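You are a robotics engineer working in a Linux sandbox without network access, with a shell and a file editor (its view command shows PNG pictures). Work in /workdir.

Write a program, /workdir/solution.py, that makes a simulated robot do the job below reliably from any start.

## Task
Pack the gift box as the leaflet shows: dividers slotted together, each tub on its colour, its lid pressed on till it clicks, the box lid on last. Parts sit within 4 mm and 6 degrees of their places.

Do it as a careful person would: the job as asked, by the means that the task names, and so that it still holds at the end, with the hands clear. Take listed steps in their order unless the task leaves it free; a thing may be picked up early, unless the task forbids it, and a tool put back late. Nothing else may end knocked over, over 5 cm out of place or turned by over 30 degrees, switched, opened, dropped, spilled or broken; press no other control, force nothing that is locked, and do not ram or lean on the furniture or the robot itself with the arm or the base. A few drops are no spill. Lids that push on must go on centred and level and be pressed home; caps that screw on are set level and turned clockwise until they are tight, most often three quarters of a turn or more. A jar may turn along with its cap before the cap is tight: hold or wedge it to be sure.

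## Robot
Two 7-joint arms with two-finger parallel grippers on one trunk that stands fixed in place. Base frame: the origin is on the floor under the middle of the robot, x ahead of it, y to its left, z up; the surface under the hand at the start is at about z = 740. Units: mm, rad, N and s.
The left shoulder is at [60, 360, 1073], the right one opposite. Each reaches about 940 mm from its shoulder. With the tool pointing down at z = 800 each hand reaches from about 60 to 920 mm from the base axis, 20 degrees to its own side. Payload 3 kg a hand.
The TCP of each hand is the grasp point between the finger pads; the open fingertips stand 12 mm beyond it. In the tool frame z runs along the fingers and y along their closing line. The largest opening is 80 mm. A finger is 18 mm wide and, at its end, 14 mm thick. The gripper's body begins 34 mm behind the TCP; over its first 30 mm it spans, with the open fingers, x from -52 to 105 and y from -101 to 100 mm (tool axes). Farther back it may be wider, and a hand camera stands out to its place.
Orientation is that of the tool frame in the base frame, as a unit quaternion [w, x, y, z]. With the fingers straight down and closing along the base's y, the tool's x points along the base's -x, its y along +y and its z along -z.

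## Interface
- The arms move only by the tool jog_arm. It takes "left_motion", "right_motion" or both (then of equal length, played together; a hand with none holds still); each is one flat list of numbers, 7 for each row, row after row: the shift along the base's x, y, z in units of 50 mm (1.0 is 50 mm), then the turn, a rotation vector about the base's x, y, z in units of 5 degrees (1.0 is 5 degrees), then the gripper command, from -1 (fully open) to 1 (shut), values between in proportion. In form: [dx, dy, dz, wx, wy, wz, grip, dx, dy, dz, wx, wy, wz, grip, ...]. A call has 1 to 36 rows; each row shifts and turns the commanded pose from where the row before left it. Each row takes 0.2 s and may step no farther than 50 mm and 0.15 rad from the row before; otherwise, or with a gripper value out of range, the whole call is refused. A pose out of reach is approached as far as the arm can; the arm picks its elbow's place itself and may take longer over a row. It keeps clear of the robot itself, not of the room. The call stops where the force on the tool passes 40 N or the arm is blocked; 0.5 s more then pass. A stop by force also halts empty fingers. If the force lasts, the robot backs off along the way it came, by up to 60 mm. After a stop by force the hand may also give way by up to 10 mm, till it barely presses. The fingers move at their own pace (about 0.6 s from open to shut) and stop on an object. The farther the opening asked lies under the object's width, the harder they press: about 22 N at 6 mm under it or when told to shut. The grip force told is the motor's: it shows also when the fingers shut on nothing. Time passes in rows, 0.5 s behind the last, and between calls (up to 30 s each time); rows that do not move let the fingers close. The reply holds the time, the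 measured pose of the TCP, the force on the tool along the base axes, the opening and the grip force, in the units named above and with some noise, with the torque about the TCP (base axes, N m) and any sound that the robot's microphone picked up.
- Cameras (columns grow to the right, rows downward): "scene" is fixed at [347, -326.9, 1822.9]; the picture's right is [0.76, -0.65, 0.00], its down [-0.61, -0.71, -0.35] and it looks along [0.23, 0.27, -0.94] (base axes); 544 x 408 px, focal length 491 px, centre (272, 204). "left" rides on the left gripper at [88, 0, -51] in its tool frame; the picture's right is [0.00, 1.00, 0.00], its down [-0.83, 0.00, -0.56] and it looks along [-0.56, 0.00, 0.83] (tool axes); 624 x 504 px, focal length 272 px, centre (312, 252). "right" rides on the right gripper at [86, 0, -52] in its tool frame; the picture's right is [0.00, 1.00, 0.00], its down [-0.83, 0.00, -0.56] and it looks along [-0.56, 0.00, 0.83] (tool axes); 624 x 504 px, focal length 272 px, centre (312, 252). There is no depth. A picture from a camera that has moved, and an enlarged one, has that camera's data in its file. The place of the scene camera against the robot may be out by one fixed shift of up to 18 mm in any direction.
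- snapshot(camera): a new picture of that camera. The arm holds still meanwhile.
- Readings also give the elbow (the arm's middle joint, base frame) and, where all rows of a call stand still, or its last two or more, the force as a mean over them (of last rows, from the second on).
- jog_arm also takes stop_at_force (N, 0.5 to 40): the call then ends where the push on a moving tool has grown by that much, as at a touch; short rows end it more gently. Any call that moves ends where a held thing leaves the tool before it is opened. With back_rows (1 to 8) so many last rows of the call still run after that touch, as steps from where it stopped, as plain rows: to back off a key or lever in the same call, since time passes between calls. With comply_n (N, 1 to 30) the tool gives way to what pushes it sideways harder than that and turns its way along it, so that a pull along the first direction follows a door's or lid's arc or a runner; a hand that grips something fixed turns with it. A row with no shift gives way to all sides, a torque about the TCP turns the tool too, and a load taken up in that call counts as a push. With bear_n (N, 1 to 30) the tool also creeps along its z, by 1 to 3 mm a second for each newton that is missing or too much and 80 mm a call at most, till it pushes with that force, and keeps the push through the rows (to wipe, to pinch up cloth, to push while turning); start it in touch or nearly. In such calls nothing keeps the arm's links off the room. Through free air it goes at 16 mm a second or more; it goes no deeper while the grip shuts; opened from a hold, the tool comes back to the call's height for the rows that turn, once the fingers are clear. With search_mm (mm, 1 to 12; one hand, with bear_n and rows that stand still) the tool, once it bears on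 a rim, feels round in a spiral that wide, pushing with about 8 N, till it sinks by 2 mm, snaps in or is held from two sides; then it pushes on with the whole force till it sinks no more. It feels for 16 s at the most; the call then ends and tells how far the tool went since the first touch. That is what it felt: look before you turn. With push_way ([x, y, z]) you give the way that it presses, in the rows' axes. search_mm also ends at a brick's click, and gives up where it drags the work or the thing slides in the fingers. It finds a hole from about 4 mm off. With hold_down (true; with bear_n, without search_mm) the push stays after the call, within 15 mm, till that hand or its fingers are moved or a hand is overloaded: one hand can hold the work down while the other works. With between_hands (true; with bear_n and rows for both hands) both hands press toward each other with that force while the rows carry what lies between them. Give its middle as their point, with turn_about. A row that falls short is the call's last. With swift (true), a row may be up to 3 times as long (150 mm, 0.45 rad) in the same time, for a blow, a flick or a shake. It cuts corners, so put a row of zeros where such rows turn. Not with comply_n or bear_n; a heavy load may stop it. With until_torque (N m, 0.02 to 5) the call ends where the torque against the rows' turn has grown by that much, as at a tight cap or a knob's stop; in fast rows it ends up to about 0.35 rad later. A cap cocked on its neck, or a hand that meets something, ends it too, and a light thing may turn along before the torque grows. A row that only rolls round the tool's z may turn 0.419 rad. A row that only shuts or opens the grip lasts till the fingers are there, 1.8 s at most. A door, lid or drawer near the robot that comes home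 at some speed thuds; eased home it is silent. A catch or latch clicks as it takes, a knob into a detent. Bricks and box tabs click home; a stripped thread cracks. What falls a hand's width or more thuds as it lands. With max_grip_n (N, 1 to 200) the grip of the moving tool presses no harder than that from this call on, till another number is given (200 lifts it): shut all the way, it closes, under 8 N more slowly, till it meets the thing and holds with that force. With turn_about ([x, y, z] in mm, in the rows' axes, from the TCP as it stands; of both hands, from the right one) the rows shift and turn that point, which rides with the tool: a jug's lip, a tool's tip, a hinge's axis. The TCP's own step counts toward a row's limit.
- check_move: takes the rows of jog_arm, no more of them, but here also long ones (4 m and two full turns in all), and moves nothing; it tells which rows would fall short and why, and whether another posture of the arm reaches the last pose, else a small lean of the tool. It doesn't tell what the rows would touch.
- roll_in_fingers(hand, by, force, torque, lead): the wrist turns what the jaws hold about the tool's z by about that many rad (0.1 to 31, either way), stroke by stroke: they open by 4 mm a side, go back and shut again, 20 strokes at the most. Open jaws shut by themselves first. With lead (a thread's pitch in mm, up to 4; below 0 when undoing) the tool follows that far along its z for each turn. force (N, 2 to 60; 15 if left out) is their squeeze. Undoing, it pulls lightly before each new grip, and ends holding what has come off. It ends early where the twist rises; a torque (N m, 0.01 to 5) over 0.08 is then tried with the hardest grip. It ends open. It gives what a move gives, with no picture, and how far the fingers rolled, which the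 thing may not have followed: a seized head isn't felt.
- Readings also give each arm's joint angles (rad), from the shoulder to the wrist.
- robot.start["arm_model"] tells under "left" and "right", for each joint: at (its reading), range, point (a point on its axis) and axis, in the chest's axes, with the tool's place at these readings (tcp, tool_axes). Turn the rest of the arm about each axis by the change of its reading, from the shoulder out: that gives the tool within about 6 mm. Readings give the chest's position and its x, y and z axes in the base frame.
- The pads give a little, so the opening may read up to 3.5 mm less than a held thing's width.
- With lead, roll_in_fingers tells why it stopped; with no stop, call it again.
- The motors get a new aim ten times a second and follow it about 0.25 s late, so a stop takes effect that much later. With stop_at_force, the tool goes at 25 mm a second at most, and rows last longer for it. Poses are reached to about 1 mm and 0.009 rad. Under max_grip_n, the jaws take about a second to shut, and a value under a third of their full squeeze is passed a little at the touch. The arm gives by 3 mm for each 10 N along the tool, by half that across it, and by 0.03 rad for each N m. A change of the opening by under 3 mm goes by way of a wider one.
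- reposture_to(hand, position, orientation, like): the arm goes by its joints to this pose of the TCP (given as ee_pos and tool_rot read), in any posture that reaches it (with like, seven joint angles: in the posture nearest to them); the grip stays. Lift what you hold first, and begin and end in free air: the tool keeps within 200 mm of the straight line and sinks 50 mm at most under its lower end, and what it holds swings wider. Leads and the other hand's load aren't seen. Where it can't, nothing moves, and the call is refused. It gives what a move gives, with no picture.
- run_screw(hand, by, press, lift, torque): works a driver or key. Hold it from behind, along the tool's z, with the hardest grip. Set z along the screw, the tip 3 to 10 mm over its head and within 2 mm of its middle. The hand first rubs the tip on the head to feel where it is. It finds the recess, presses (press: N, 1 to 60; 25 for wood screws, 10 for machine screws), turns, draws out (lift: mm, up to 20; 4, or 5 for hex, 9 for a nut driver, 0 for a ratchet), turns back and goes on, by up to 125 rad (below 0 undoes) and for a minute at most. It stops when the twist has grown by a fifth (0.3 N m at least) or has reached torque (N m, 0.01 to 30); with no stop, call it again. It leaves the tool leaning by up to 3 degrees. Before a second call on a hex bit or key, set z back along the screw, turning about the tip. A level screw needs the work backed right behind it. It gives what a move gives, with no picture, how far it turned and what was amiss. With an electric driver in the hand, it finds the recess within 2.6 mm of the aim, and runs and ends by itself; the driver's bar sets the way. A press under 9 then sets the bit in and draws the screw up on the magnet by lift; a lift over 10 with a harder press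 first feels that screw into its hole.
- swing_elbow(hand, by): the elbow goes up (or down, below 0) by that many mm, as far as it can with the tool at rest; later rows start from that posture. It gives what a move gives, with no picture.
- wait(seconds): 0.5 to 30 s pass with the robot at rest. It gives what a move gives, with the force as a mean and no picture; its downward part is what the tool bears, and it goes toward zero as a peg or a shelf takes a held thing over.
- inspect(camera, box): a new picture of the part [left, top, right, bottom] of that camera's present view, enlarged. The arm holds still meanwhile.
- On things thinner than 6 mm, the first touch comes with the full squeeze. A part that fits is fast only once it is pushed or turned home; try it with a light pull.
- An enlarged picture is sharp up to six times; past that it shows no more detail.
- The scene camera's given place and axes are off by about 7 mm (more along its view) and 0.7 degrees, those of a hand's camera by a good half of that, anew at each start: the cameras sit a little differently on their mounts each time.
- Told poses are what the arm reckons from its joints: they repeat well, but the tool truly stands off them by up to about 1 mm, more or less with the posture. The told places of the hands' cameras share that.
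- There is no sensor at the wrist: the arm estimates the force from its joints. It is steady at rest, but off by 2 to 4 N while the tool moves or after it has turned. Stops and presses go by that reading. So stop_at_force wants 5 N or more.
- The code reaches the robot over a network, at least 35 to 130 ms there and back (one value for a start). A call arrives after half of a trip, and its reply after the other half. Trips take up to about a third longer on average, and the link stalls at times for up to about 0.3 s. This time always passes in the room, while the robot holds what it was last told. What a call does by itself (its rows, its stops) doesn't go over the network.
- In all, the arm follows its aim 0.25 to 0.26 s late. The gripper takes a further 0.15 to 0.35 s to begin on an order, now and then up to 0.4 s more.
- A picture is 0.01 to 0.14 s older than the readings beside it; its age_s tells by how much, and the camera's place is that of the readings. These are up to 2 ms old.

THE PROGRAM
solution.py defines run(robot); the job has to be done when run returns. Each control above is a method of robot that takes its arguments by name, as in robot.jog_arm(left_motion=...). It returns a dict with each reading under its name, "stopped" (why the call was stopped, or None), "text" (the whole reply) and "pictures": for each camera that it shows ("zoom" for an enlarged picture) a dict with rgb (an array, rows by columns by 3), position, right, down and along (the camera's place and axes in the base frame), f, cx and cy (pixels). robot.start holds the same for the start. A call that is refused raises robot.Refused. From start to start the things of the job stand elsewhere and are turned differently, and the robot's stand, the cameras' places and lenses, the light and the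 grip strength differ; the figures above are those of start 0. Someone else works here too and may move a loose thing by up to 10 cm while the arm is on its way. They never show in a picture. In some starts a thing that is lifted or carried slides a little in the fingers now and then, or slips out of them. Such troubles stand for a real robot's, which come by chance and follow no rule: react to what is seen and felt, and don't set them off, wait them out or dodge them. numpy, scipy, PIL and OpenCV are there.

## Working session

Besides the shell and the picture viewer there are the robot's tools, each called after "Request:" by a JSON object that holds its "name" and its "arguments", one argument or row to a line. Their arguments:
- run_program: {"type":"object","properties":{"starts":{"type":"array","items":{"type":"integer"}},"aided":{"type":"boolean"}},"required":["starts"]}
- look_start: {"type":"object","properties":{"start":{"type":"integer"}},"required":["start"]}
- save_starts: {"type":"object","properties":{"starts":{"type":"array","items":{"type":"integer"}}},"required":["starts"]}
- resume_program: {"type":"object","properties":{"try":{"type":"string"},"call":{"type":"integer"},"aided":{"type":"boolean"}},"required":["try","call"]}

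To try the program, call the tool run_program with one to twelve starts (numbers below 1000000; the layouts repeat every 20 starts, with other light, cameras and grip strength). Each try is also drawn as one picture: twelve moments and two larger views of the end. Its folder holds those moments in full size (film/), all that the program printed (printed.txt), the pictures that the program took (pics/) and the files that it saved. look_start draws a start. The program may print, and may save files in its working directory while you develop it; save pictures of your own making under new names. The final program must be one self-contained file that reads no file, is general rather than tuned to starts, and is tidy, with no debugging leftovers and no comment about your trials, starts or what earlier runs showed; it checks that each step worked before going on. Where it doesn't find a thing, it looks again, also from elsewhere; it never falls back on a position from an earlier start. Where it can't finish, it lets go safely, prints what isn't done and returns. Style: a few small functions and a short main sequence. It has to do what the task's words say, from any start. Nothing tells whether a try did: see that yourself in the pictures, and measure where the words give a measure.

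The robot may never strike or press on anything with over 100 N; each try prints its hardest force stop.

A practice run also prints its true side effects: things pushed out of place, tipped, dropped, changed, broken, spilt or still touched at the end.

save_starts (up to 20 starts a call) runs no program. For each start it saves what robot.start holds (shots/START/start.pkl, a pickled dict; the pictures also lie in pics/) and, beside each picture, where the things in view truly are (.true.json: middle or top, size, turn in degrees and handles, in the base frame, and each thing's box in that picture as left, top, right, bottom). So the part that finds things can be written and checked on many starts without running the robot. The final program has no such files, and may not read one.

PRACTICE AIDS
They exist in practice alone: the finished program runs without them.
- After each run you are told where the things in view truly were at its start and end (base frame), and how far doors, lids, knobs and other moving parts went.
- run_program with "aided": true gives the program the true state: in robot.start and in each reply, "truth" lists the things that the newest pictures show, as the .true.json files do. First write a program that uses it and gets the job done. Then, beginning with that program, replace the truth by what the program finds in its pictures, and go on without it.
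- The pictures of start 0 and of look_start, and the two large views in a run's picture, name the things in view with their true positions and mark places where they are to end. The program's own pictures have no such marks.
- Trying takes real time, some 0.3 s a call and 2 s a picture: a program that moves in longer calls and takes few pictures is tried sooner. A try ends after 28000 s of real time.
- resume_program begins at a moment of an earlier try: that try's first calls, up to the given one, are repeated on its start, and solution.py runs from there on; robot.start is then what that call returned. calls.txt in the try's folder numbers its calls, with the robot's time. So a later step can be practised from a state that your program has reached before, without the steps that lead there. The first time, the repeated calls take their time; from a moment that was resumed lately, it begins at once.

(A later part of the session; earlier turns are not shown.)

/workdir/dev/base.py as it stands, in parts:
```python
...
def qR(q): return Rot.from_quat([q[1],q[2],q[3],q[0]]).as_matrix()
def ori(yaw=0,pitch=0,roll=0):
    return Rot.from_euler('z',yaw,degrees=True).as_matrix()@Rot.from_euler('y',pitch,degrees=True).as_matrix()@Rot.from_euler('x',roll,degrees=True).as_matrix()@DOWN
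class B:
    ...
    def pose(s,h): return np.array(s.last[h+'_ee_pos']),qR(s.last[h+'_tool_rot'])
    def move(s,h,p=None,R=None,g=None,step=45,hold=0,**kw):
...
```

View /workdir/view/a.png

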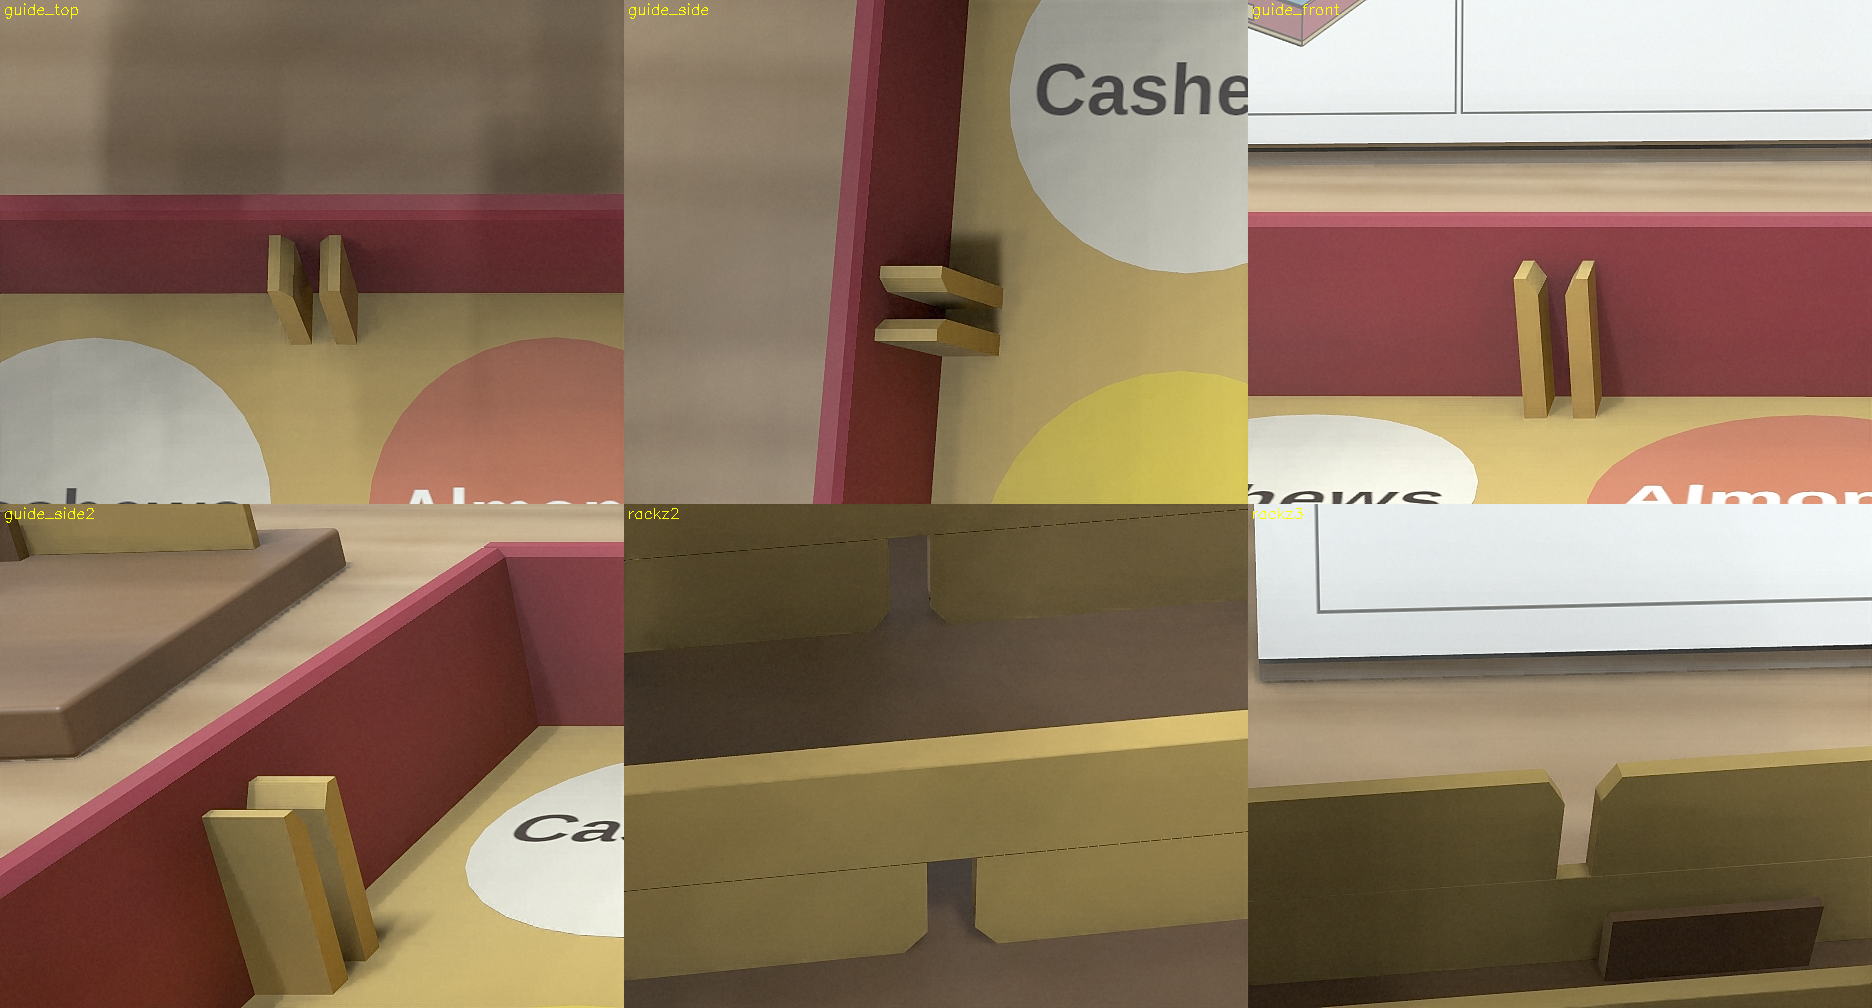

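View /workdir/view/b.png

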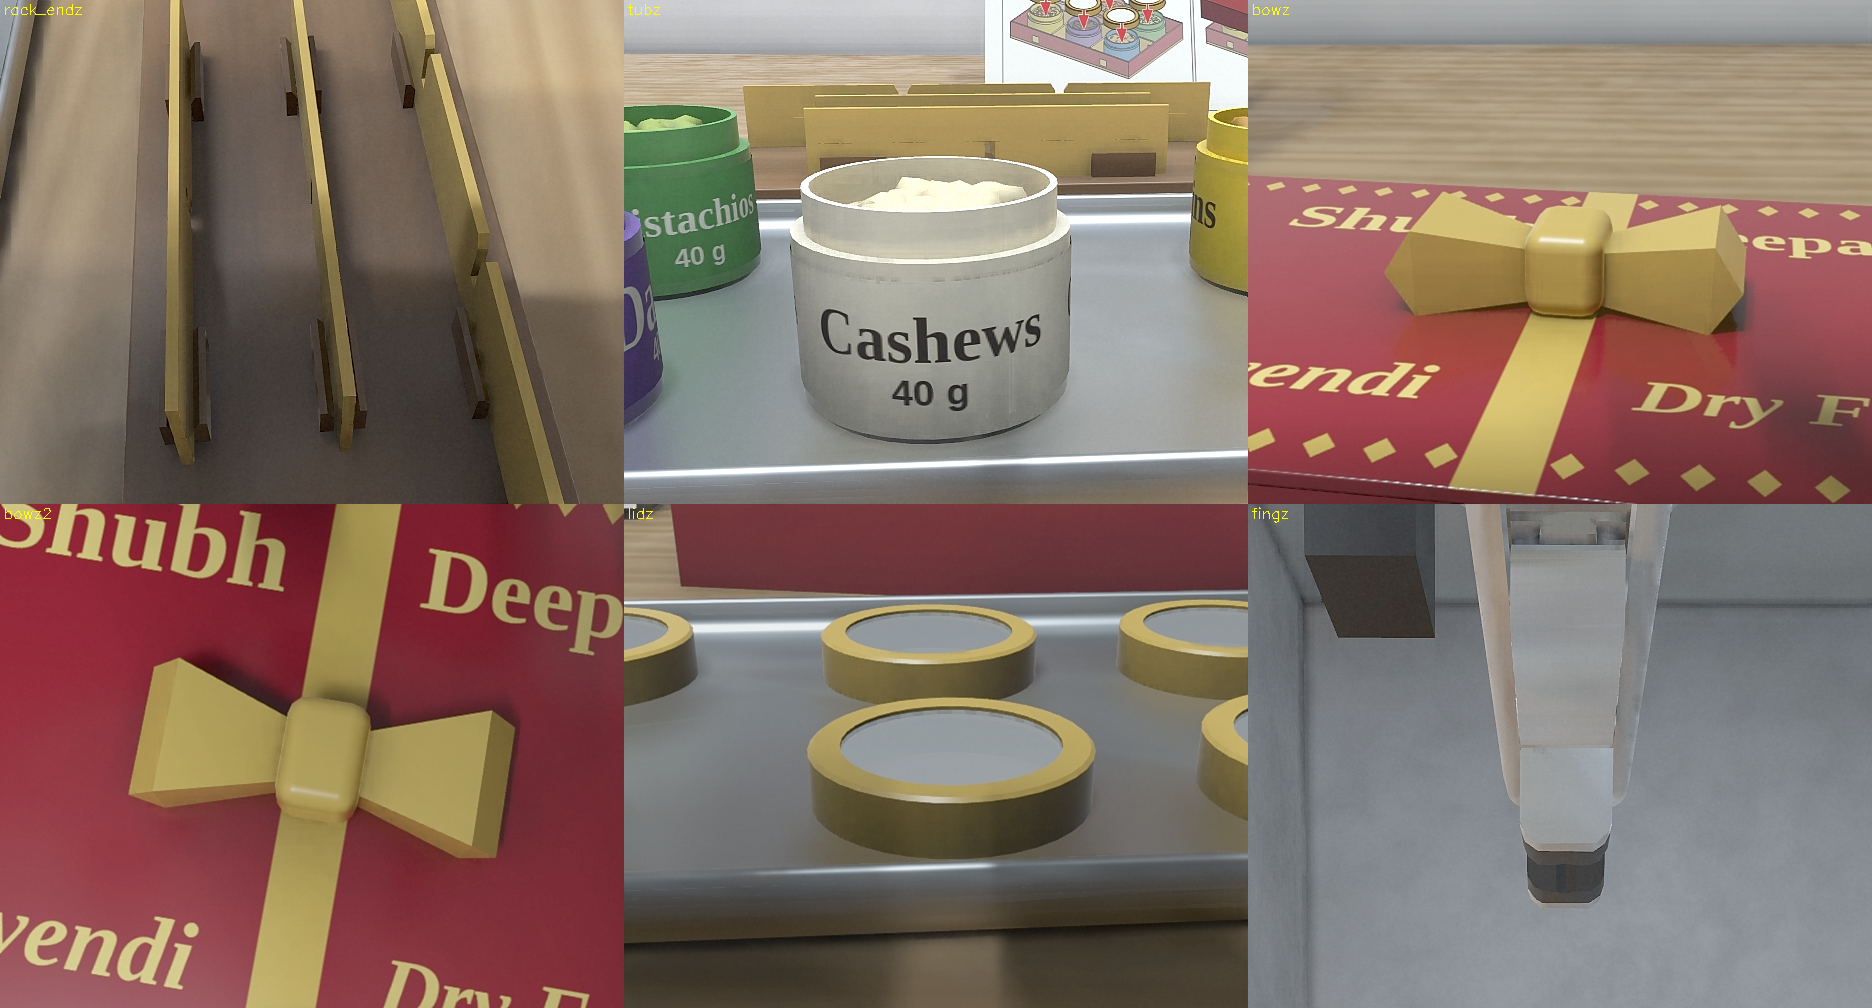

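```bash
cd /workdir; python3 - <<'E'
import pickle, numpy as np, cv2, sys
sys.path.insert(0,'dev')
from base import *
ims=[]
for s in range(20):
    d=pickle.load(open(f'shots/{s}/start.pkl','rb'))
    o=[]
    for h in ('left','right'):
        c=d['pictures'][h]; R=qR(d[h+'_tool_rot'])
        o+=[np.round(R.T@(c['position']-d[h+'_ee_pos']),1),np.round(R.T@c['along'],3),c['f'],c['rgb'].shape[:2]]
        if s<10: ims.append(cv2.resize(c['rgb'][:,:,::-1],(374,302),interpolation=cv2.INTER_AREA))
    if s<8: print(s,*o)
cv2.imwrite('view/a.png',np.vstack([np.hstack(ims[i:i+4]) for i in range(0,20,4)]))
E
```

```text
0 [ 88.3   0.1 -50.5] [-0.564 -0.001  0.826] 271.9 (504, 624) [ 85.8  -0.1 -51.4] [-0.563 -0.     0.826] 271.9 (504, 624)
1 [ 86.5  -0.3 -51.1] [-0.562  0.002  0.827] 271.9 (504, 624) [ 86.2   0.1 -52. ] [-0.562  0.001  0.827] 271.9 (504, 624)
2 [ 86.9  -0.  -51.1] [-0.563  0.001  0.826] 271.9 (504, 624) [ 86.1  -0.6 -51.7] [-0.563 -0.001  0.827] 271.9 (504, 624)
3 [ 86.2   0.  -51.3] [-0.563  0.     0.826] 271.9 (504, 624) [ 86.6   0.5 -51.8] [-0.563  0.001  0.827] 271.9 (504, 624)
4 [ 86.4  -0.7 -51.3] [-0.561  0.     0.828] 271.9 (504, 624) [ 85.9   0.1 -51.8] [-0.562  0.     0.827] 271.9 (504, 624)
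5 [ 86.2   0.5 -51.5] [-0.562  0.001  0.827] 271.9 (504, 624) [ 87.   -0.4 -51.6] [-0.563  0.     0.827] 271.9 (504, 624)
6 [ 86.7   0.3 -51.4] [-0.563  0.001  0.827] 271.9 (504, 624) [ 86.4  -0.3 -51.8] [-0.562  0.002  0.827] 271.9 (504, 624)
7 [ 85.9  -0.1 -51.2] [-0.564  0.     0.826] 271.9 (504, 624) [ 86.2   0.5 -51.9] [-0.563  0.     0.826] 271.9 (504, 624)
```

View /workdir/view/a.png

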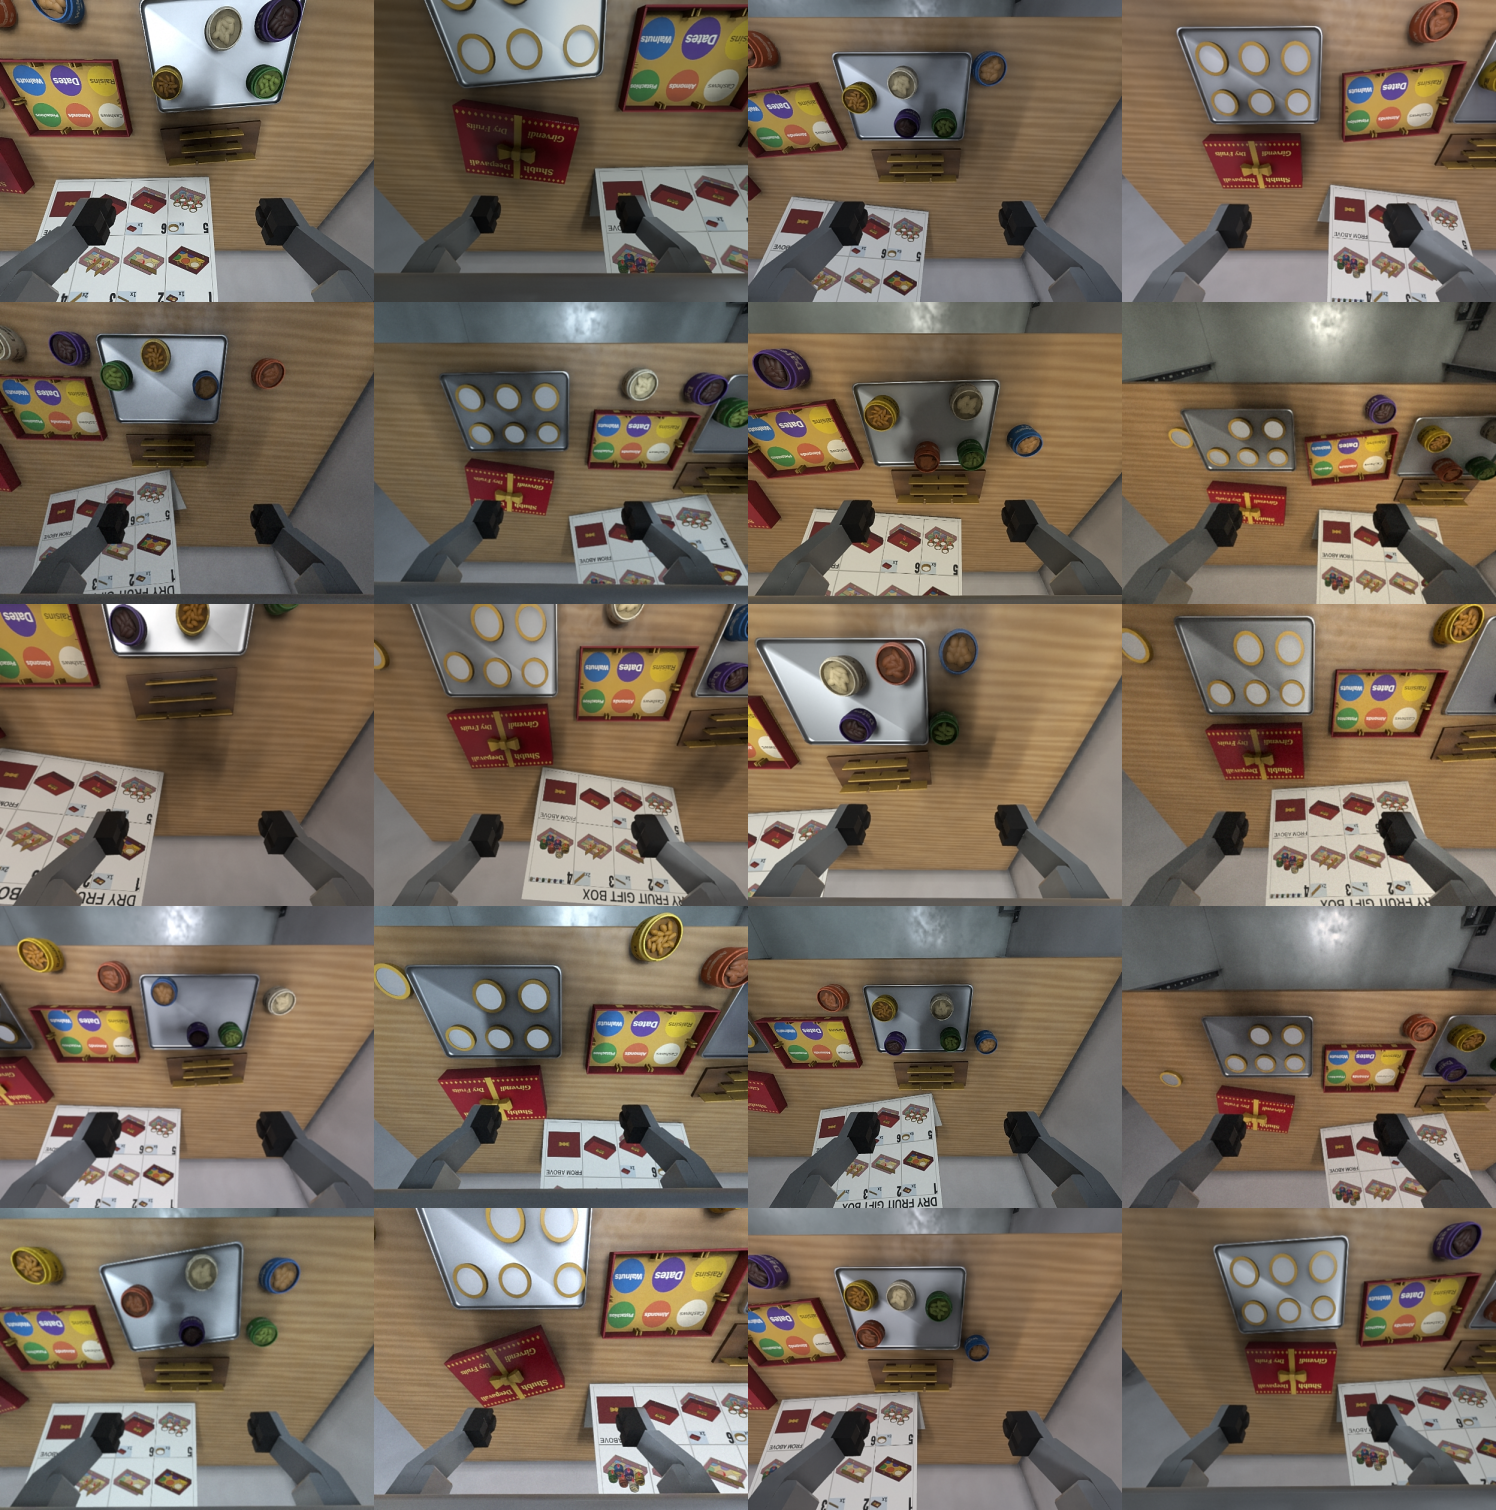

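```bash
cd /workdir; cat > dev/cal0.py <<'E'
import pickle,numpy as np,cv2,sys
sys.path.insert(0,'dev')
from base import *
from scipy.optimize import least_squares
from scipy.ndimage import map_coordinates, gaussian_filter1d
P=pickle.load(open('dev/geo.pkl','rb'))
def cam(c,m):
    R=np.stack([c['right'],c['down'],c['along']],1); R=Rot.from_matrix(R).as_matrix()
    return c['position']+R@m[:3], R@Rot.from_rotvec(m[3:6]).as_matrix()
def pr(c,m,X,k=0):
    p,R=cam(c,m); d=(X-p)@R
    x=d[...,:2]/d[...,2:]
    return x*c['f']+[c['cx']-.5,c['cy']-.5]
def feat(c):
    l=np.log(cv2.GaussianBlur(c['rgb'].astype(np.float32),(0,0),0.7)+6)
    return np.dstack([l[...,0]-l[...,1],l[...,1]-l[...,2]])
if __name__=='__main__':
    for k,c in P.items():
        if 'z' not in k and 'guide' not in k:
            R=qR(c['q']); print(k,np.round(R.T@(c['position']-c['tcp']),2),np.round(R.T@c['along'],4),np.round(R.T@c['right'],4))
    names=[f'box{i}z' for i in range(5)]+['box1']
    F={n:feat(P[n]) for n in names}
    th=np.linspace(0,2*np.pi,60,endpoint=False)
    def model(x,off=0):
        bx,by,yaw,z,px,py,r=x[6:13]
        pts=np.array([[i*px+(r+off)*np.cos(t),j*py+(r+off)*np.sin(t),z] for i in(-.5,.5) for j in(-1,0,1) for t in th])
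        return pts@Rot.from_euler('z',yaw).as_matrix().T+[bx,by,0]
    x=np.array([0,0,0,0,0,0,578,-20,0,743,68,68,27.])
    for rng in (22,15,8,5,3,3):
        obs=[]
        for n in names:
            u=pr(P[n],x,model(x)); nn=pr(P[n],x,model(x,0.5))-u
            t=np.roll(u.reshape(6,60,2),1,1)-np.roll(u.reshape(6,60,2),-1,1); t=t.reshape(-1,2); nn=np.stack([t[:,1],-t[:,0]],1); nn/=np.linalg.norm(nn,axis=1)[:,None]
            s=np.arange(-rng,rng+.01,.25)
            q=u[:,None]+s[None,:,None]*nn[:,None]
            prof=np.stack([map_coordinates(F[n][...,i],[q[...,1],q[...,0]],order=1,cval=np.nan) for i in range(2)],-1)
            g=np.linalg.norm(gaussian_filter1d(prof,2,axis=1,order=1,mode='nearest'),axis=2)
            ok=np.isfinite(g).all(1); g=np.nan_to_num(g); b=g.argmax(1); ok&=(g.max(1)>0.015)&(b>0)&(b<len(s)-1)
            obs.append((n,ok,q[np.arange(len(q)),b],nn))
        def res(x):
            M=model(x)
            return np.concatenate([((pr(P[n],x,M)-q)*nn).sum(1)[ok] for n,ok,q,nn in obs])
        r=least_squares(res,x,loss='cauchy',f_scale=rng/5,x_scale=[1,1,1,.004,.004,.004,1,1,.01,1,1,1,1]); x=r.x
        print(np.round(x,4),np.median(np.abs(r.fun)),len(r.fun))
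    np.save('dev/m_left.npy',x)
    for n,ok,q,nn in obs:
        f=lambda d:((pr(P[n],x,model(x+np.r_[np.zeros(6),d,0,0,0]))-q)*nn).sum(1)[ok]
        r=least_squares(f,np.zeros(4),loss='cauchy',f_scale=.5); print(n,np.round(r.x,3),np.median(np.abs(r.fun)))
E
python3 dev/cal0.py
```

```text
box0 [ 88.6   -0.72 -50.4 ] [-0.5638 -0.0011  0.8259] [-9.e-04  1.e+00  7.e-04]
box1 [ 88.13  -0.34 -50.47] [-0.5641  0.0016  0.8257] [ 8.0e-04  1.0e+00 -1.4e-03]
box2 [ 88.26  -0.12 -50.25] [-5.634e-01  2.000e-04  8.262e-01] [-5.e-04  1.e+00 -5.e-04]
box3 [ 87.54  -0.23 -50.36] [-0.563   0.0013  0.8264] [ 2.0000e-04  1.0001e+00 -1.6000e-03]
box4 [ 8.77e+01  6.00e-02 -5.03e+01] [-0.5618  0.0011  0.8272] [-9.0e-04  1.0e+00 -1.9e-03]
boxlow [ 88.4    0.2  -50.49] [-0.5644 -0.0011  0.8254] [-4.0e-04  1.0e+00  1.1e-03]
rack [ 88.57  -0.44 -50.54] [-5.642e-01 -5.000e-04  8.257e-01] [3.0000e-04 1.0001e+00 7.0000e-04]
rack_end [ 88.42   0.12 -50.2 ] [-0.5625 -0.002   0.8268] [-0.002  1.     0.001]
tubs [ 88.26  -0.2  -50.51] [-0.5632 -0.0017  0.8264] [-1.e-04  1.e+00  2.e-03]
blid [ 8.612e+01 -4.000e-02 -5.078e+01] [-5.646e-01 -3.000e-04  8.253e-01] [-2.e-04  1.e+00  1.e-04]
blid2 [ 85.59  -0.25 -51.64] [-0.5634 -0.      0.8261] [-4.e-04  1.e+00 -3.e-04]
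lids [ 8.557e+01  3.000e-02 -5.096e+01] [-0.5641 -0.0016  0.8257] [-6.0e-04  1.0e+00  1.6e-03]
fing [ 8.849e+01 -5.000e-02 -5.023e+01] [-0.5622  0.      0.827 ] [-0.0015  1.     -0.0011]
[ 1.345900e+01  2.764740e+01  1.926640e+01  8.420000e-02 -5.300000e-02
  1.200000e-02  5.796518e+02 -1.977520e+01 -3.140000e-02  7.465982e+02
  6.741890e+01  6.587290e+01  2.555710e+01] 3.172047700581884 2107
[ 2.428500e+00  9.092200e+00  1.210580e+01  3.700000e-03 -4.100000e-03
 -3.000000e-04  5.784347e+02 -2.013720e+01 -4.900000e-03  7.432687e+02
  6.820180e+01  6.793220e+01  2.684820e+01] 0.46993356898561944 2160
[ 1.256800e+00  6.674900e+00  1.095460e+01 -6.300000e-03  1.000000e-03
 -6.000000e-04  5.782795e+02 -2.016170e+01 -3.300000e-03  7.427116e+02
  6.842050e+01  6.827150e+01  2.696710e+01] 0.2840821950803618 2159
[ 1.293200e+00  6.665100e+00  1.086540e+01 -6.300000e-03  8.000000e-04
 -2.000000e-04  5.782720e+02 -2.016410e+01 -3.600000e-03  7.426622e+02
  6.845560e+01  6.830720e+01  2.697970e+01] 0.256291562289169 2160
[ 1.364900e+00  6.582600e+00  1.089590e+01 -6.500000e-03  4.000000e-04
 -1.000000e-04  5.782670e+02 -2.015550e+01 -3.800000e-03  7.426357e+02
  6.845560e+01  6.832350e+01  2.696540e+01] 0.2393895805547734 2160
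[ 1.387900e+00  6.605600e+00  1.087850e+01 -6.400000e-03  4.000000e-04
 -2.000000e-04  5.782668e+02 -2.014910e+01 -3.800000e-03  7.425980e+02
  6.847190e+01  6.833990e+01  2.697130e+01] 0.25101275440610127 2160
box0z [-0.189 -0.053 -0.     0.121] 0.23132003797350076
box1z [-0.068  0.066  0.001  0.165] 0.19531366817952117
box2z [ 0.189  0.123 -0.001 -0.293] 0.19134388241433817
box3z [0.026 0.052 0.001 0.046] 0.2185968111953225
box4z [ 0.044 -0.064 -0.001  0.068] 0.23538783561502752
box1 [-0.117  0.068  0.002  0.056] 0.2570687407430265
```

```bash
cd /workdir; cat > dev/meas.py <<'E'
from cal0 import *
x=np.load('dev/m_left.npy')
def bp(n,u,v,ax,val,m=x,nrm=None):
    c=P[n]; p,R=cam(c,m); u=623-u; v=503-v
    d=R@np.array([(u+.5-c['cx'])/c['f'],(v+.5-c['cy'])/c['f'],1])
    nn=np.eye(3)[ax] if nrm is None else nrm
    return p+d*(val-p@nn)/(d@nn)
O=np.array([x[6],x[7],0]); Rb=Rot.from_euler('z',x[8]).as_matrix()
L=lambda p:np.round((p-O)@Rb,2)
print('front feet',[L(bp('guide_front',u,417,2,742.6)) for u in(277,299,325,348)],'wall foot',L(bp('guide_front',200,396,2,742.6)))
xf=bp('guide_front',299,417,2,742.6)[0]
print('front',[L(bp('guide_front',u,v,0,xf)) for u,v in((266,277),(279,278),(290,295),(318,295),(329,278),(341,278))])
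print('wall',[L(bp('guide_front',200,v,0,578.3+68.5)) for v in(212,226)])
print('top',[L(bp('guide_top',200,v,2,770)) for v in(195,209,220)],L(bp('guide_top',200,293,2,742.6)))
print('side',[L(bp('guide_side',u,v,2,770)) for u,v in((211,250),(226,250),(239,250))],L(bp('guide_side',326,250,2,742.6)))
a=np.radians(6); nr=np.array([np.cos(a),np.sin(a),0]); t=np.array([-np.sin(a),np.cos(a),0])
c=np.array([714,265,0.])
print('long',[(np.round((q-c)@t,1),np.round(q[2],1)) for q in [bp('rackz3',u-1248,v-504,0,c@nr-1,nrm=nr) for u,v in((1548,783),(1564,804),(1557,878),(1589,876),(1604,799),(1623,777),(1604,918),(1604,981),(1812,967),(1400,793))]])
c=np.array([646,259,0.])
print('short',[(np.round((q-c)@t,1),np.round(q[2],1)) for q in [bp('rackz2',u-624,v-504,0,c@nr-1,nrm=nr) for u,v in((905,952),(927,932),(927,863),(976,858),(976,927),(1000,943),(900,770))]])
c=np.array([466,260,0.])
print('tub',[np.round(bp('tubz',u-624,v-504+504,0,466)-c,1) for u,v in((801,185),(1057,185),(790,228),(1070,228),(803,390),(1069,390))])
print('tub front',[np.round(bp('tubz',u-624,v,0,466-r)-c,1) for u,v,r in((928,213,23.5),(928,258,23.5),(928,264,26),(932,440,26))])
E
PYTHONPATH=dev python3 dev/meas.py
```

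```text
Traceback (most recent call last):
  File "/workdir/dev/meas.py", line 1, in <module>
    from cal0 import *
  File "/workdir/dev/cal0.py", line 1, in <module>
    import pickle,numpy as np,cv2,sys
ModuleNotFoundError: No module named 'cv2'
```

```bash
cd /workdir; echo $PYTHONPATH; python3 dev/meas.py
```

```text
front feet [array([ 61.59,  39.51, 742.6 ]), array([ 61.6 ,  36.44, 742.6 ]), array([ 61.61,  32.82, 742.6 ]), array([ 61.62,  29.62, 742.6 ])] wall foot [ 69.35  51.77 742.6 ]
front [array([ 61.59,  39.55, 762.91]), array([ 61.6 ,  37.81, 762.77]), array([ 61.6 ,  36.5 , 760.38]), array([ 61.61,  32.73, 760.38]), array([ 61.62,  31.11, 762.76]), array([ 61.63,  29.51, 762.76])]
wall [array([ 68.35,  49.09, 769.93]), array([ 68.35,  49.27, 767.98])]
top [array([ 70.46,  47.33, 770.  ]), array([ 68.47,  47.25, 770.  ]), array([ 66.91,  47.2 , 770.  ])] [ 68.17  52.94 742.6 ]
side [array([  5.58, 104.8 , 770.  ]), array([  5.58, 102.91, 770.  ]), array([  5.59, 101.27, 770.  ])] [ 10.19 102.3  742.6 ]
long [(np.float64(-29.8), np.float64(772.5)), (np.float64(-31.8), np.float64(769.6)), (np.float64(-32.0), np.float64(759.3)), (np.float64(-35.7), np.float64(759.2)), (np.float64(-36.2), np.float64(769.8)), (np.float64(-38.0), np.float64(772.6)), (np.float64(-38.2), np.float64(752.7)), (np.float64(-39.3), np.float64(742.8)), (np.float64(-65.0), np.float64(742.2)), (np.float64(-13.8), np.float64(772.6))]
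short [(np.float64(3.9), np.float64(746.2)), (np.float64(2.1), np.float64(749.0)), (np.float64(2.0), np.float64(759.4)), (np.float64(-1.9), np.float64(759.4)), (np.float64(-2.0), np.float64(749.0)), (np.float64(-4.1), np.float64(746.0)), (np.float64(4.0), np.float64(772.3))]
tub [array([  0. ,  24.5, 784.4]), array([  0. , -23.2, 784.5]), array([  0. ,  27.3, 776.1]), array([  0. , -25.7, 776.2]), array([  0. ,  27.6, 742.4]), array([  0. , -26. , 742.5])]
tub front [array([-23.5,  -1.6, 785.1]), array([-23.5,  -1.3, 777.4]), array([-26. ,  -1.6, 777.2]), array([-26. ,  -1.1, 744.9])]
```

```bash
cd /workdir; cat dev/base.py > solution.py; cat >> solution.py <<'E'
def run(robot):
    b=B(robot)
    import builtins
    def err(h,p,R):
        q,Q=b.pose(h); return np.round(q-p,1),np.round(Rot.from_matrix(Q@R.T).as_rotvec()*1000,0)
    pr=builtins.print
    def mv(*a,**k):
        builtins.print=lambda *a:None
        b.move(*a,**k); builtins.print=pr
    mv('right',[500,-400,1000])
    for p,y in (([578,-20,850],-90),([600,-80,830],-45),([700,260,830],-90),([450,300,830],0)):
        p=np.array(p,float); R=ori(y)
        mv('left',p,R); pr('move',*err('left',p,R))
        for i in range(2):
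            b.last=robot.wait(seconds=0.5); pr(' wait',*err('left',p,R))
        b.last=robot.jog_arm(left_motion=[0]*6+[-1]); pr(' zero',*err('left',p,R))
        for i in range(4):
            mv('left',p,R); pr(' corr',*err('left',p,R))
        for i in range(3):
            b.last=robot.jog_arm(left_motion=[0,0,-.1,0,0,0,-1]*2); p[2]-=10; pr(' down',*err('left',p,R),b.last['left_contact_force'])
        mv('left',p+[0,0,60],R)
    mv('left',[578,0,850],ori(-45))
    for tgt in ([660,-140,785],[680,-140,785],[700,-145,785],[700,-145,850]):
        p,_=b.pose('left'); d=(np.array(tgt)-p)/50
        r=robot.check_move(left_motion=list(map(float,d))+[0,0,0,-1]); pr(tgt,{k:v for k,v in r.items()})
E
```

```text
(no output)
```

Request:
{"name": "run_program", "arguments": {
  "starts": [0]
}}

```text
start 0: the program ran to its end; ended at 59 s after 54 calls; force stops 0; side effects: none; picture: runs/005_start0/film.png
truly, at the start (base frame, mm): gift box middle [578.0, -20.0, 755.0], turned -90.0 degrees; long divider middle [714.0, 265.0, 761.0], turned -84.0 degrees; short divider middle [680.0, 262.0, 761.0], turned -84.0 degrees; short divider middle [646.0, 259.0, 761.0], turned -84.0 degrees; cashew tub middle [466.0, 260.0, 765.0], turned -85.0 degrees; almond tub middle [437.0, -82.0, 761.0], turned 24.0 degrees; pistachio tub middle [539.0, 343.0, 765.0], turned -45.0 degrees; raisin tub middle [541.0, 172.0, 765.0], turned -76.0 degrees; date tub middle [454.0, 338.0, 765.0], turned -99.0 degrees; walnut tub middle [433.0, 25.0, 761.0], turned 58.0 degrees; gift box lid middle [728.0, -320.0, 767.0], turned -100.0 degrees; tub lid middle [553.0, -203.0, 750.0], turned 68.0 degrees; tub lid middle [557.0, -289.0, 750.0], turned 95.0 degrees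; tub lid middle [563.0, -365.0, 750.0], turned 95.0 degrees; tub lid middle [477.0, -295.0, 750.0], turned 95.0 degrees; tub lid middle [483.0, -371.0, 750.0], turned 95.0 degrees
truly, at the end (base frame, mm): gift box middle [578.0, -20.0, 755.0], turned -90.0 degrees; long divider middle [714.0, 265.0, 761.0], turned -84.0 degrees; short divider middle [680.0, 262.0, 761.0], turned -84.0 degrees; short divider middle [646.0, 259.0, 761.0], turned -84.0 degrees; cashew tub middle [466.0, 260.0, 765.0], turned -85.0 degrees; almond tub middle [437.0, -82.0, 761.0], turned 24.0 degrees; pistachio tub middle [539.0, 343.0, 765.0], turned -45.0 degrees; raisin tub middle [541.0, 172.0, 765.0], turned -76.0 degrees; date tub middle [454.0, 338.0, 765.0], turned -99.0 degrees; walnut tub middle [433.0, 25.0, 761.0], turned 58.0 degrees; gift box lid middle [728.0, -320.0, 767.0], turned -100.0 degrees; tub lid middle [553.0, -203.0, 750.0], turned 68.0 degrees; tub lid middle [557.0, -289.0, 750.0], turned 95.0 degrees; tub lid middle [563.0, -365.0, 750.0], turned 95.0 degrees; tub lid middle [456.0, -209.0, 750.0], turned -99.0 degrees; tub lid middle [477.0, -295.0, 750.0], turned 95.0 degrees
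wait [-0.2 -0.8  1.1] [10. -2.  1.]
 zero [-0.2 -0.8  1.1] [10. -2.  1.]
 corr [ 0.4 -0.2 -0.4] [-3. -3. -0.]
 corr [0.  0.1 0. ] [3. 3. 1.]
 corr [-0.1  0.2 -0.4] [-3. -3.  1.]
 corr [ 0.  -0.1  1. ] [3. 3. 1.]
 down [0.1 0.  0.2] [ 3.  3. -0.] [-3.1, 0.6, 1.1]
 down [ 0.1 -0.1  0.9] [ 3.  3. -0.] [-2.5, 2.0, 0.9]
 down [ 0.1 -0.2  0.5] [ 3.  3. -0.] [-0.6, -0.3, 0.2]
move [-0.1  0.1 -0.1] [ 0. -3. -3.]
 wait [-0.1  0.2 -0.2] [0. 0. 3.]
 wait [-0.1  0.2 -0.3] [0. 0. 3.]
 zero [-0.1  0.2 -0.3] [0. 0. 3.]
 corr [-0.1  0.1 -0.2] [ 0.  0. -3.]
 corr [ 0.4 -0.7 -0.1] [0. 0. 1.]
 corr [ 0.   0.1 -0.2] [0. 0. 1.]
 corr [0.  0.2 0.9] [ 0.  0. -7.]
 down [-0.3  0.   0.2] [ 0.  0. -7.] [-1.4, 1.9, 1.9]
 down [-0.5 -0.2  0.5] [ 0.  0. -7.] [-1.3, 0.9, 1.2]
 down [-0.4 -0.2  0.2] [ 0.  0. -7.] [-1.1, 0.8, 0.2]
move [ 0.2 -0.7  0.1] [ 4. -4.  6.]
 wait [ 0.4 -0.6  0. ] [6. 0. 4.]
 wait [ 0.4 -0.6  0. ] [6. 0. 4.]
 zero [ 0.4 -0.7  0. ] [6. 0. 4.]
 corr [-0.4  0.2 -0.1] [-2.  6. -6.]
 corr [0.7 0.3 0.2] [-2. -6.  4.]
 corr [ 0.2 -0.4  0.1] [-2.  6.  4.]
 corr [-0.9  0.   0.1] [ 0. -6. -6.]
 down [-0.6  0.2 -0.2] [ 0. -6. -8.] [-2.4, 0.7, 1.6]
 down [-0.7  0.4  0.1] [ 0. -6. -8.] [-1.5, -0.5, 2.0]
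 down [-0.7  0.4  0.4] [ 0. -6. -8.] [0.1, 0.7, 1.2]
[660, -140, 785] {'stopped': None, 'text': 'every row is in reach', 'every row is in reach': '', 'pictures': {}}
[680, -140, 785] {'stopped': None, 'text': 'every row is in reach', 'every row is in reach': '', 'pictures': {}}
[700, -145, 785] {'stopped': None, 'text': 'left hand would fall short: row 1 (row 1: the arm is stretched; short by 14.0 mm and 0.0 rad; no clear posture reaches the last pose from here; it does with the tool turned by [-0.367, -0.367, 0.0] rad about the base axes)', 'left hand would fall short': 'row 1 (row 1: the arm is stretched; short by 14.0 mm and 0.0 rad; no clear posture reaches the last pose from here; it does with the tool turned by [-0.367, -0.367, 0.0] rad about the base axes)', 'pictures': {}}
[700, -145, 850] {'stopped': None, 'text': 'left hand would fall short: row 1 (row 1: the arm is stretched; short by 8.0 mm and 0.0 rad; no clear posture reaches the last pose from here; it does with the tool turned by [0.0, -0.524, 0.0] rad about the base axes)', 'left hand would fall short': 'row 1 (row 1: the arm is stretched; short by 8.0 mm and 0.0 rad; no clear posture reaches the last pose from here; it does with the tool turned by [0.0, -0.524, 0.0] rad about the base axes)', 'pictures': {}}
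```

```bash
cd /workdir; cat runs/005_start0/printed.txt | cut -c1-600
```

```text
move [-0.8 -0.9 -1. ] [ 3.  0. -3.]
 wait [-0.5 -0.6 -0.6] [ 1. -1.  1.]
 wait [-0.5 -0.6 -0.6] [ 1. -1.  1.]
 zero [-0.5 -0.6 -0.6] [ 1. -1.  1.]
 corr [ 0.  -0.1  0.5] [ 1. -1.  1.]
 corr [-0.2 -0.3 -0.5] [-1.  1. -3.]
 corr [0. 0. 0.] [-1.  1. -3.]
 corr [0.  0.1 1.1] [-4.  1.  6.]
 down [0.2 0.  0.5] [-1.  1.  3.] [-2.4, 0.3, 0.4]
 down [0.1 0.2 0.2] [-1.  1.  3.] [-1.8, 1.3, 1.1]
 down [-0.2  0.2  0.6] [-1.  1.  6.] [-1.7, 0.4, 0.1]
move [-0.2 -1.   1.3] [10. -2.  6.]
 wait [-0.3 -0.8  1. ] [10. -2.  1.]
 wait [-0.2 -0.8  1.1] [10. -2.  1.]
 zero [-0.2 -0.8  1.1] [10. -2.  1.]
 corr [ 0.4 -0.2 -0.4] [-3. -3. -0.]
 corr [0.  0.1 0. ] [3. 3. 1.]
 corr [-0.1  0.2 -0.4] [-3. -3.  1.]
 corr [ 0.  -0.1  1. ] [3. 3. 1.]
 down [0.1 0.  0.2] [ 3.  3. -0.] [-3.1, 0.6, 1.1]
 down [ 0.1 -0.1  0.9] [ 3.  3. -0.] [-2.5, 2.0, 0.9]
 down [ 0.1 -0.2  0.5] [ 3.  3. -0.] [-0.6, -0.3, 0.2]
move [-0.1  0.1 -0.1] [ 0. -3. -3.]
 wait [-0.1  0.2 -0.2] [0. 0. 3.]
 wait [-0.1  0.2 -0.3] [0. 0. 3.]
 zero [-0.1  0.2 -0.3] [0. 0. 3.]
 corr [-0.1  0.1 -0.2] [ 0.  0. -3.]
 corr [ 0.4 -0.7 -0.1] [0. 0. 1.]
 corr [ 0.   0.1 -0.2] [0. 0. 1.]
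 corr [0.  0.2 0.9] [ 0.  0. -7.]
 down [-0.3  0.   0.2] [ 0.  0. -7.] [-1.4, 1.9, 1.9]
 down [-0.5 -0.2  0.5] [ 0.  0. -7.] [-1.3, 0.9, 1.2]
 down [-0.4 -0.2  0.2] [ 0.  0. -7.] [-1.1, 0.8, 0.2]
move [ 0.2 -0.7  0.1] [ 4. -4.  6.]
 wait [ 0.4 -0.6  0. ] [6. 0. 4.]
 wait [ 0.4 -0.6  0. ] [6. 0. 4.]
 zero [ 0.4 -0.7  0. ] [6. 0. 4.]
 corr [-0.4  0.2 -0.1] [-2.  6. -6.]
 corr [0.7 0.3 0.2] [-2. -6.  4.]
 corr [ 0.2 -0.4  0.1] [-2.  6.  4.]
 corr [-0.9  0.   0.1] [ 0. -6. -6.]
 down [-0.6  0.2 -0.2] [ 0. -6. -8.] [-2.4, 0.7, 1.6]
 down [-0.7  0.4  0.1] [ 0. -6. -8.] [-1.5, -0.5, 2.0]
 down [-0.7  0.4  0.4] [ 0. -6. -8.] [0.1, 0.7, 1.2]
[660, -140, 785] {'stopped': None, 'text': 'every row is in reach', 'every row is in reach': '', 'pictures': {}}
[680, -140, 785] {'stopped': None, 'text': 'every row is in reach', 'every row is in reach': '', 'pictures': {}}
[700, -145, 785] {'stopped': None, 'text': 'left hand would fall short: row 1 (row 1: the arm is stretched; short by 14.0 mm and 0.0 rad; no clear posture reaches the last pose from here; it does with the tool turned by [-0.367, -0.367, 0.0] rad about the base axes)', 'left hand would fall short': 'row 1 (row 1: the arm is stretched; short by 14.0 mm and 0.0 rad; no clear posture reaches the last pose from here; it does with the tool turned by [-0.367, -0.367, 0.0] rad about the base axes)', 'pictures': {}}
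[700, -145, 850] {'stopped': None, 'text': 'left hand would fall short: row 1 (row 1: the arm is stretched; short by 8.0 mm and 0.0 rad; no clear posture reaches the last pose from here; it does with the tool turned by [0.0, -0.524, 0.0] rad about the base axes)', 'left hand would fall short': 'row 1 (row 1: the arm is stretched; short by 8.0 mm and 0.0 rad; no clear posture reaches the last pose from here; it does with the tool turned by [0.0, -0.524, 0.0] rad about the base axes)', 'pictures': {}}
```

```bash
cd /workdir; cat > dev/meas2.py <<'E'
from cal0 import *
import json
x=np.load('dev/m_left.npy')
c=json.load(open('runs/002_start0/pics/003_left.json')); c={k:np.array(v) for k,v in c.items()}
p,R=cam(c,x)
def ray(u,v): return R@np.array([(623-u+.5-c['cx'])/c['f'],(503-v+.5-c['cy'])/c['f'],1])
A,Bb=[p+ray(*uv)*(741-p[2])/ray(*uv)[2] for uv in((75,377),(458,369))]
print(A,Bb,np.linalg.norm(A-Bb))
t=(Bb-A)/np.linalg.norm(Bb-A)
for uv,Q in(((104,124),A),((433,124),Bb)):
    d=ray(*uv); print(p+d*((Q-p)@t)/(d@t))
E
python3 dev/meas2.py
python3 - <<'E'
import pickle,numpy as np,cv2,json
# top-down rectified start pictures (z=741) for leaflet placement
ims=[]
for s in range(20):
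    d=pickle.load(open(f'/workdir/shots/{s}/start.pkl','rb'))
    c=d['pictures']['left']
    th=json.load(open(f'/workdir/shots/{s}/pics/000_left.true.json'))['things']
    L=[t for t in th if t['name']=='long divider'][0]['centre']
    X,Y=np.meshgrid(np.arange(L[0]+200,L[0]-100,-1.2),np.arange(L[1]+150,L[1]-300,-1.2),indexing='ij')
    P=np.stack([X,Y,X*0+741],-1)-c['position']; z=P@c['along']
    im=cv2.remap(c['rgb'],(c['cx']+c['f']*(P@c['right'])/z).astype('f4'),(c['cy']+c['f']*(P@c['down'])/z).astype('f4'),1)[:,:,::-1].copy()
    f=lambda x,y:(int((150-y)/1.2),int((200-x)/1.2))
    cv2.rectangle(im,f(100,105),f(-100,-52),(0,255,0),1); cv2.putText(im,str(s),(3,20),0,.7,(0,255,255),2)
    ims.append(im)
cv2.imwrite('/workdir/view/a.png',np.vstack([np.hstack(ims[i:i+5]) for i in range(0,20,5)]))
E
```

```text
[793.09997173 270.29006315 741.        ] [ 801.33350926 -154.62443736  741.        ] 424.994263355623
[ 942.29392713  273.18098363 1005.70433225]
[ 955.48984355 -151.63736123 1004.99192419]
```

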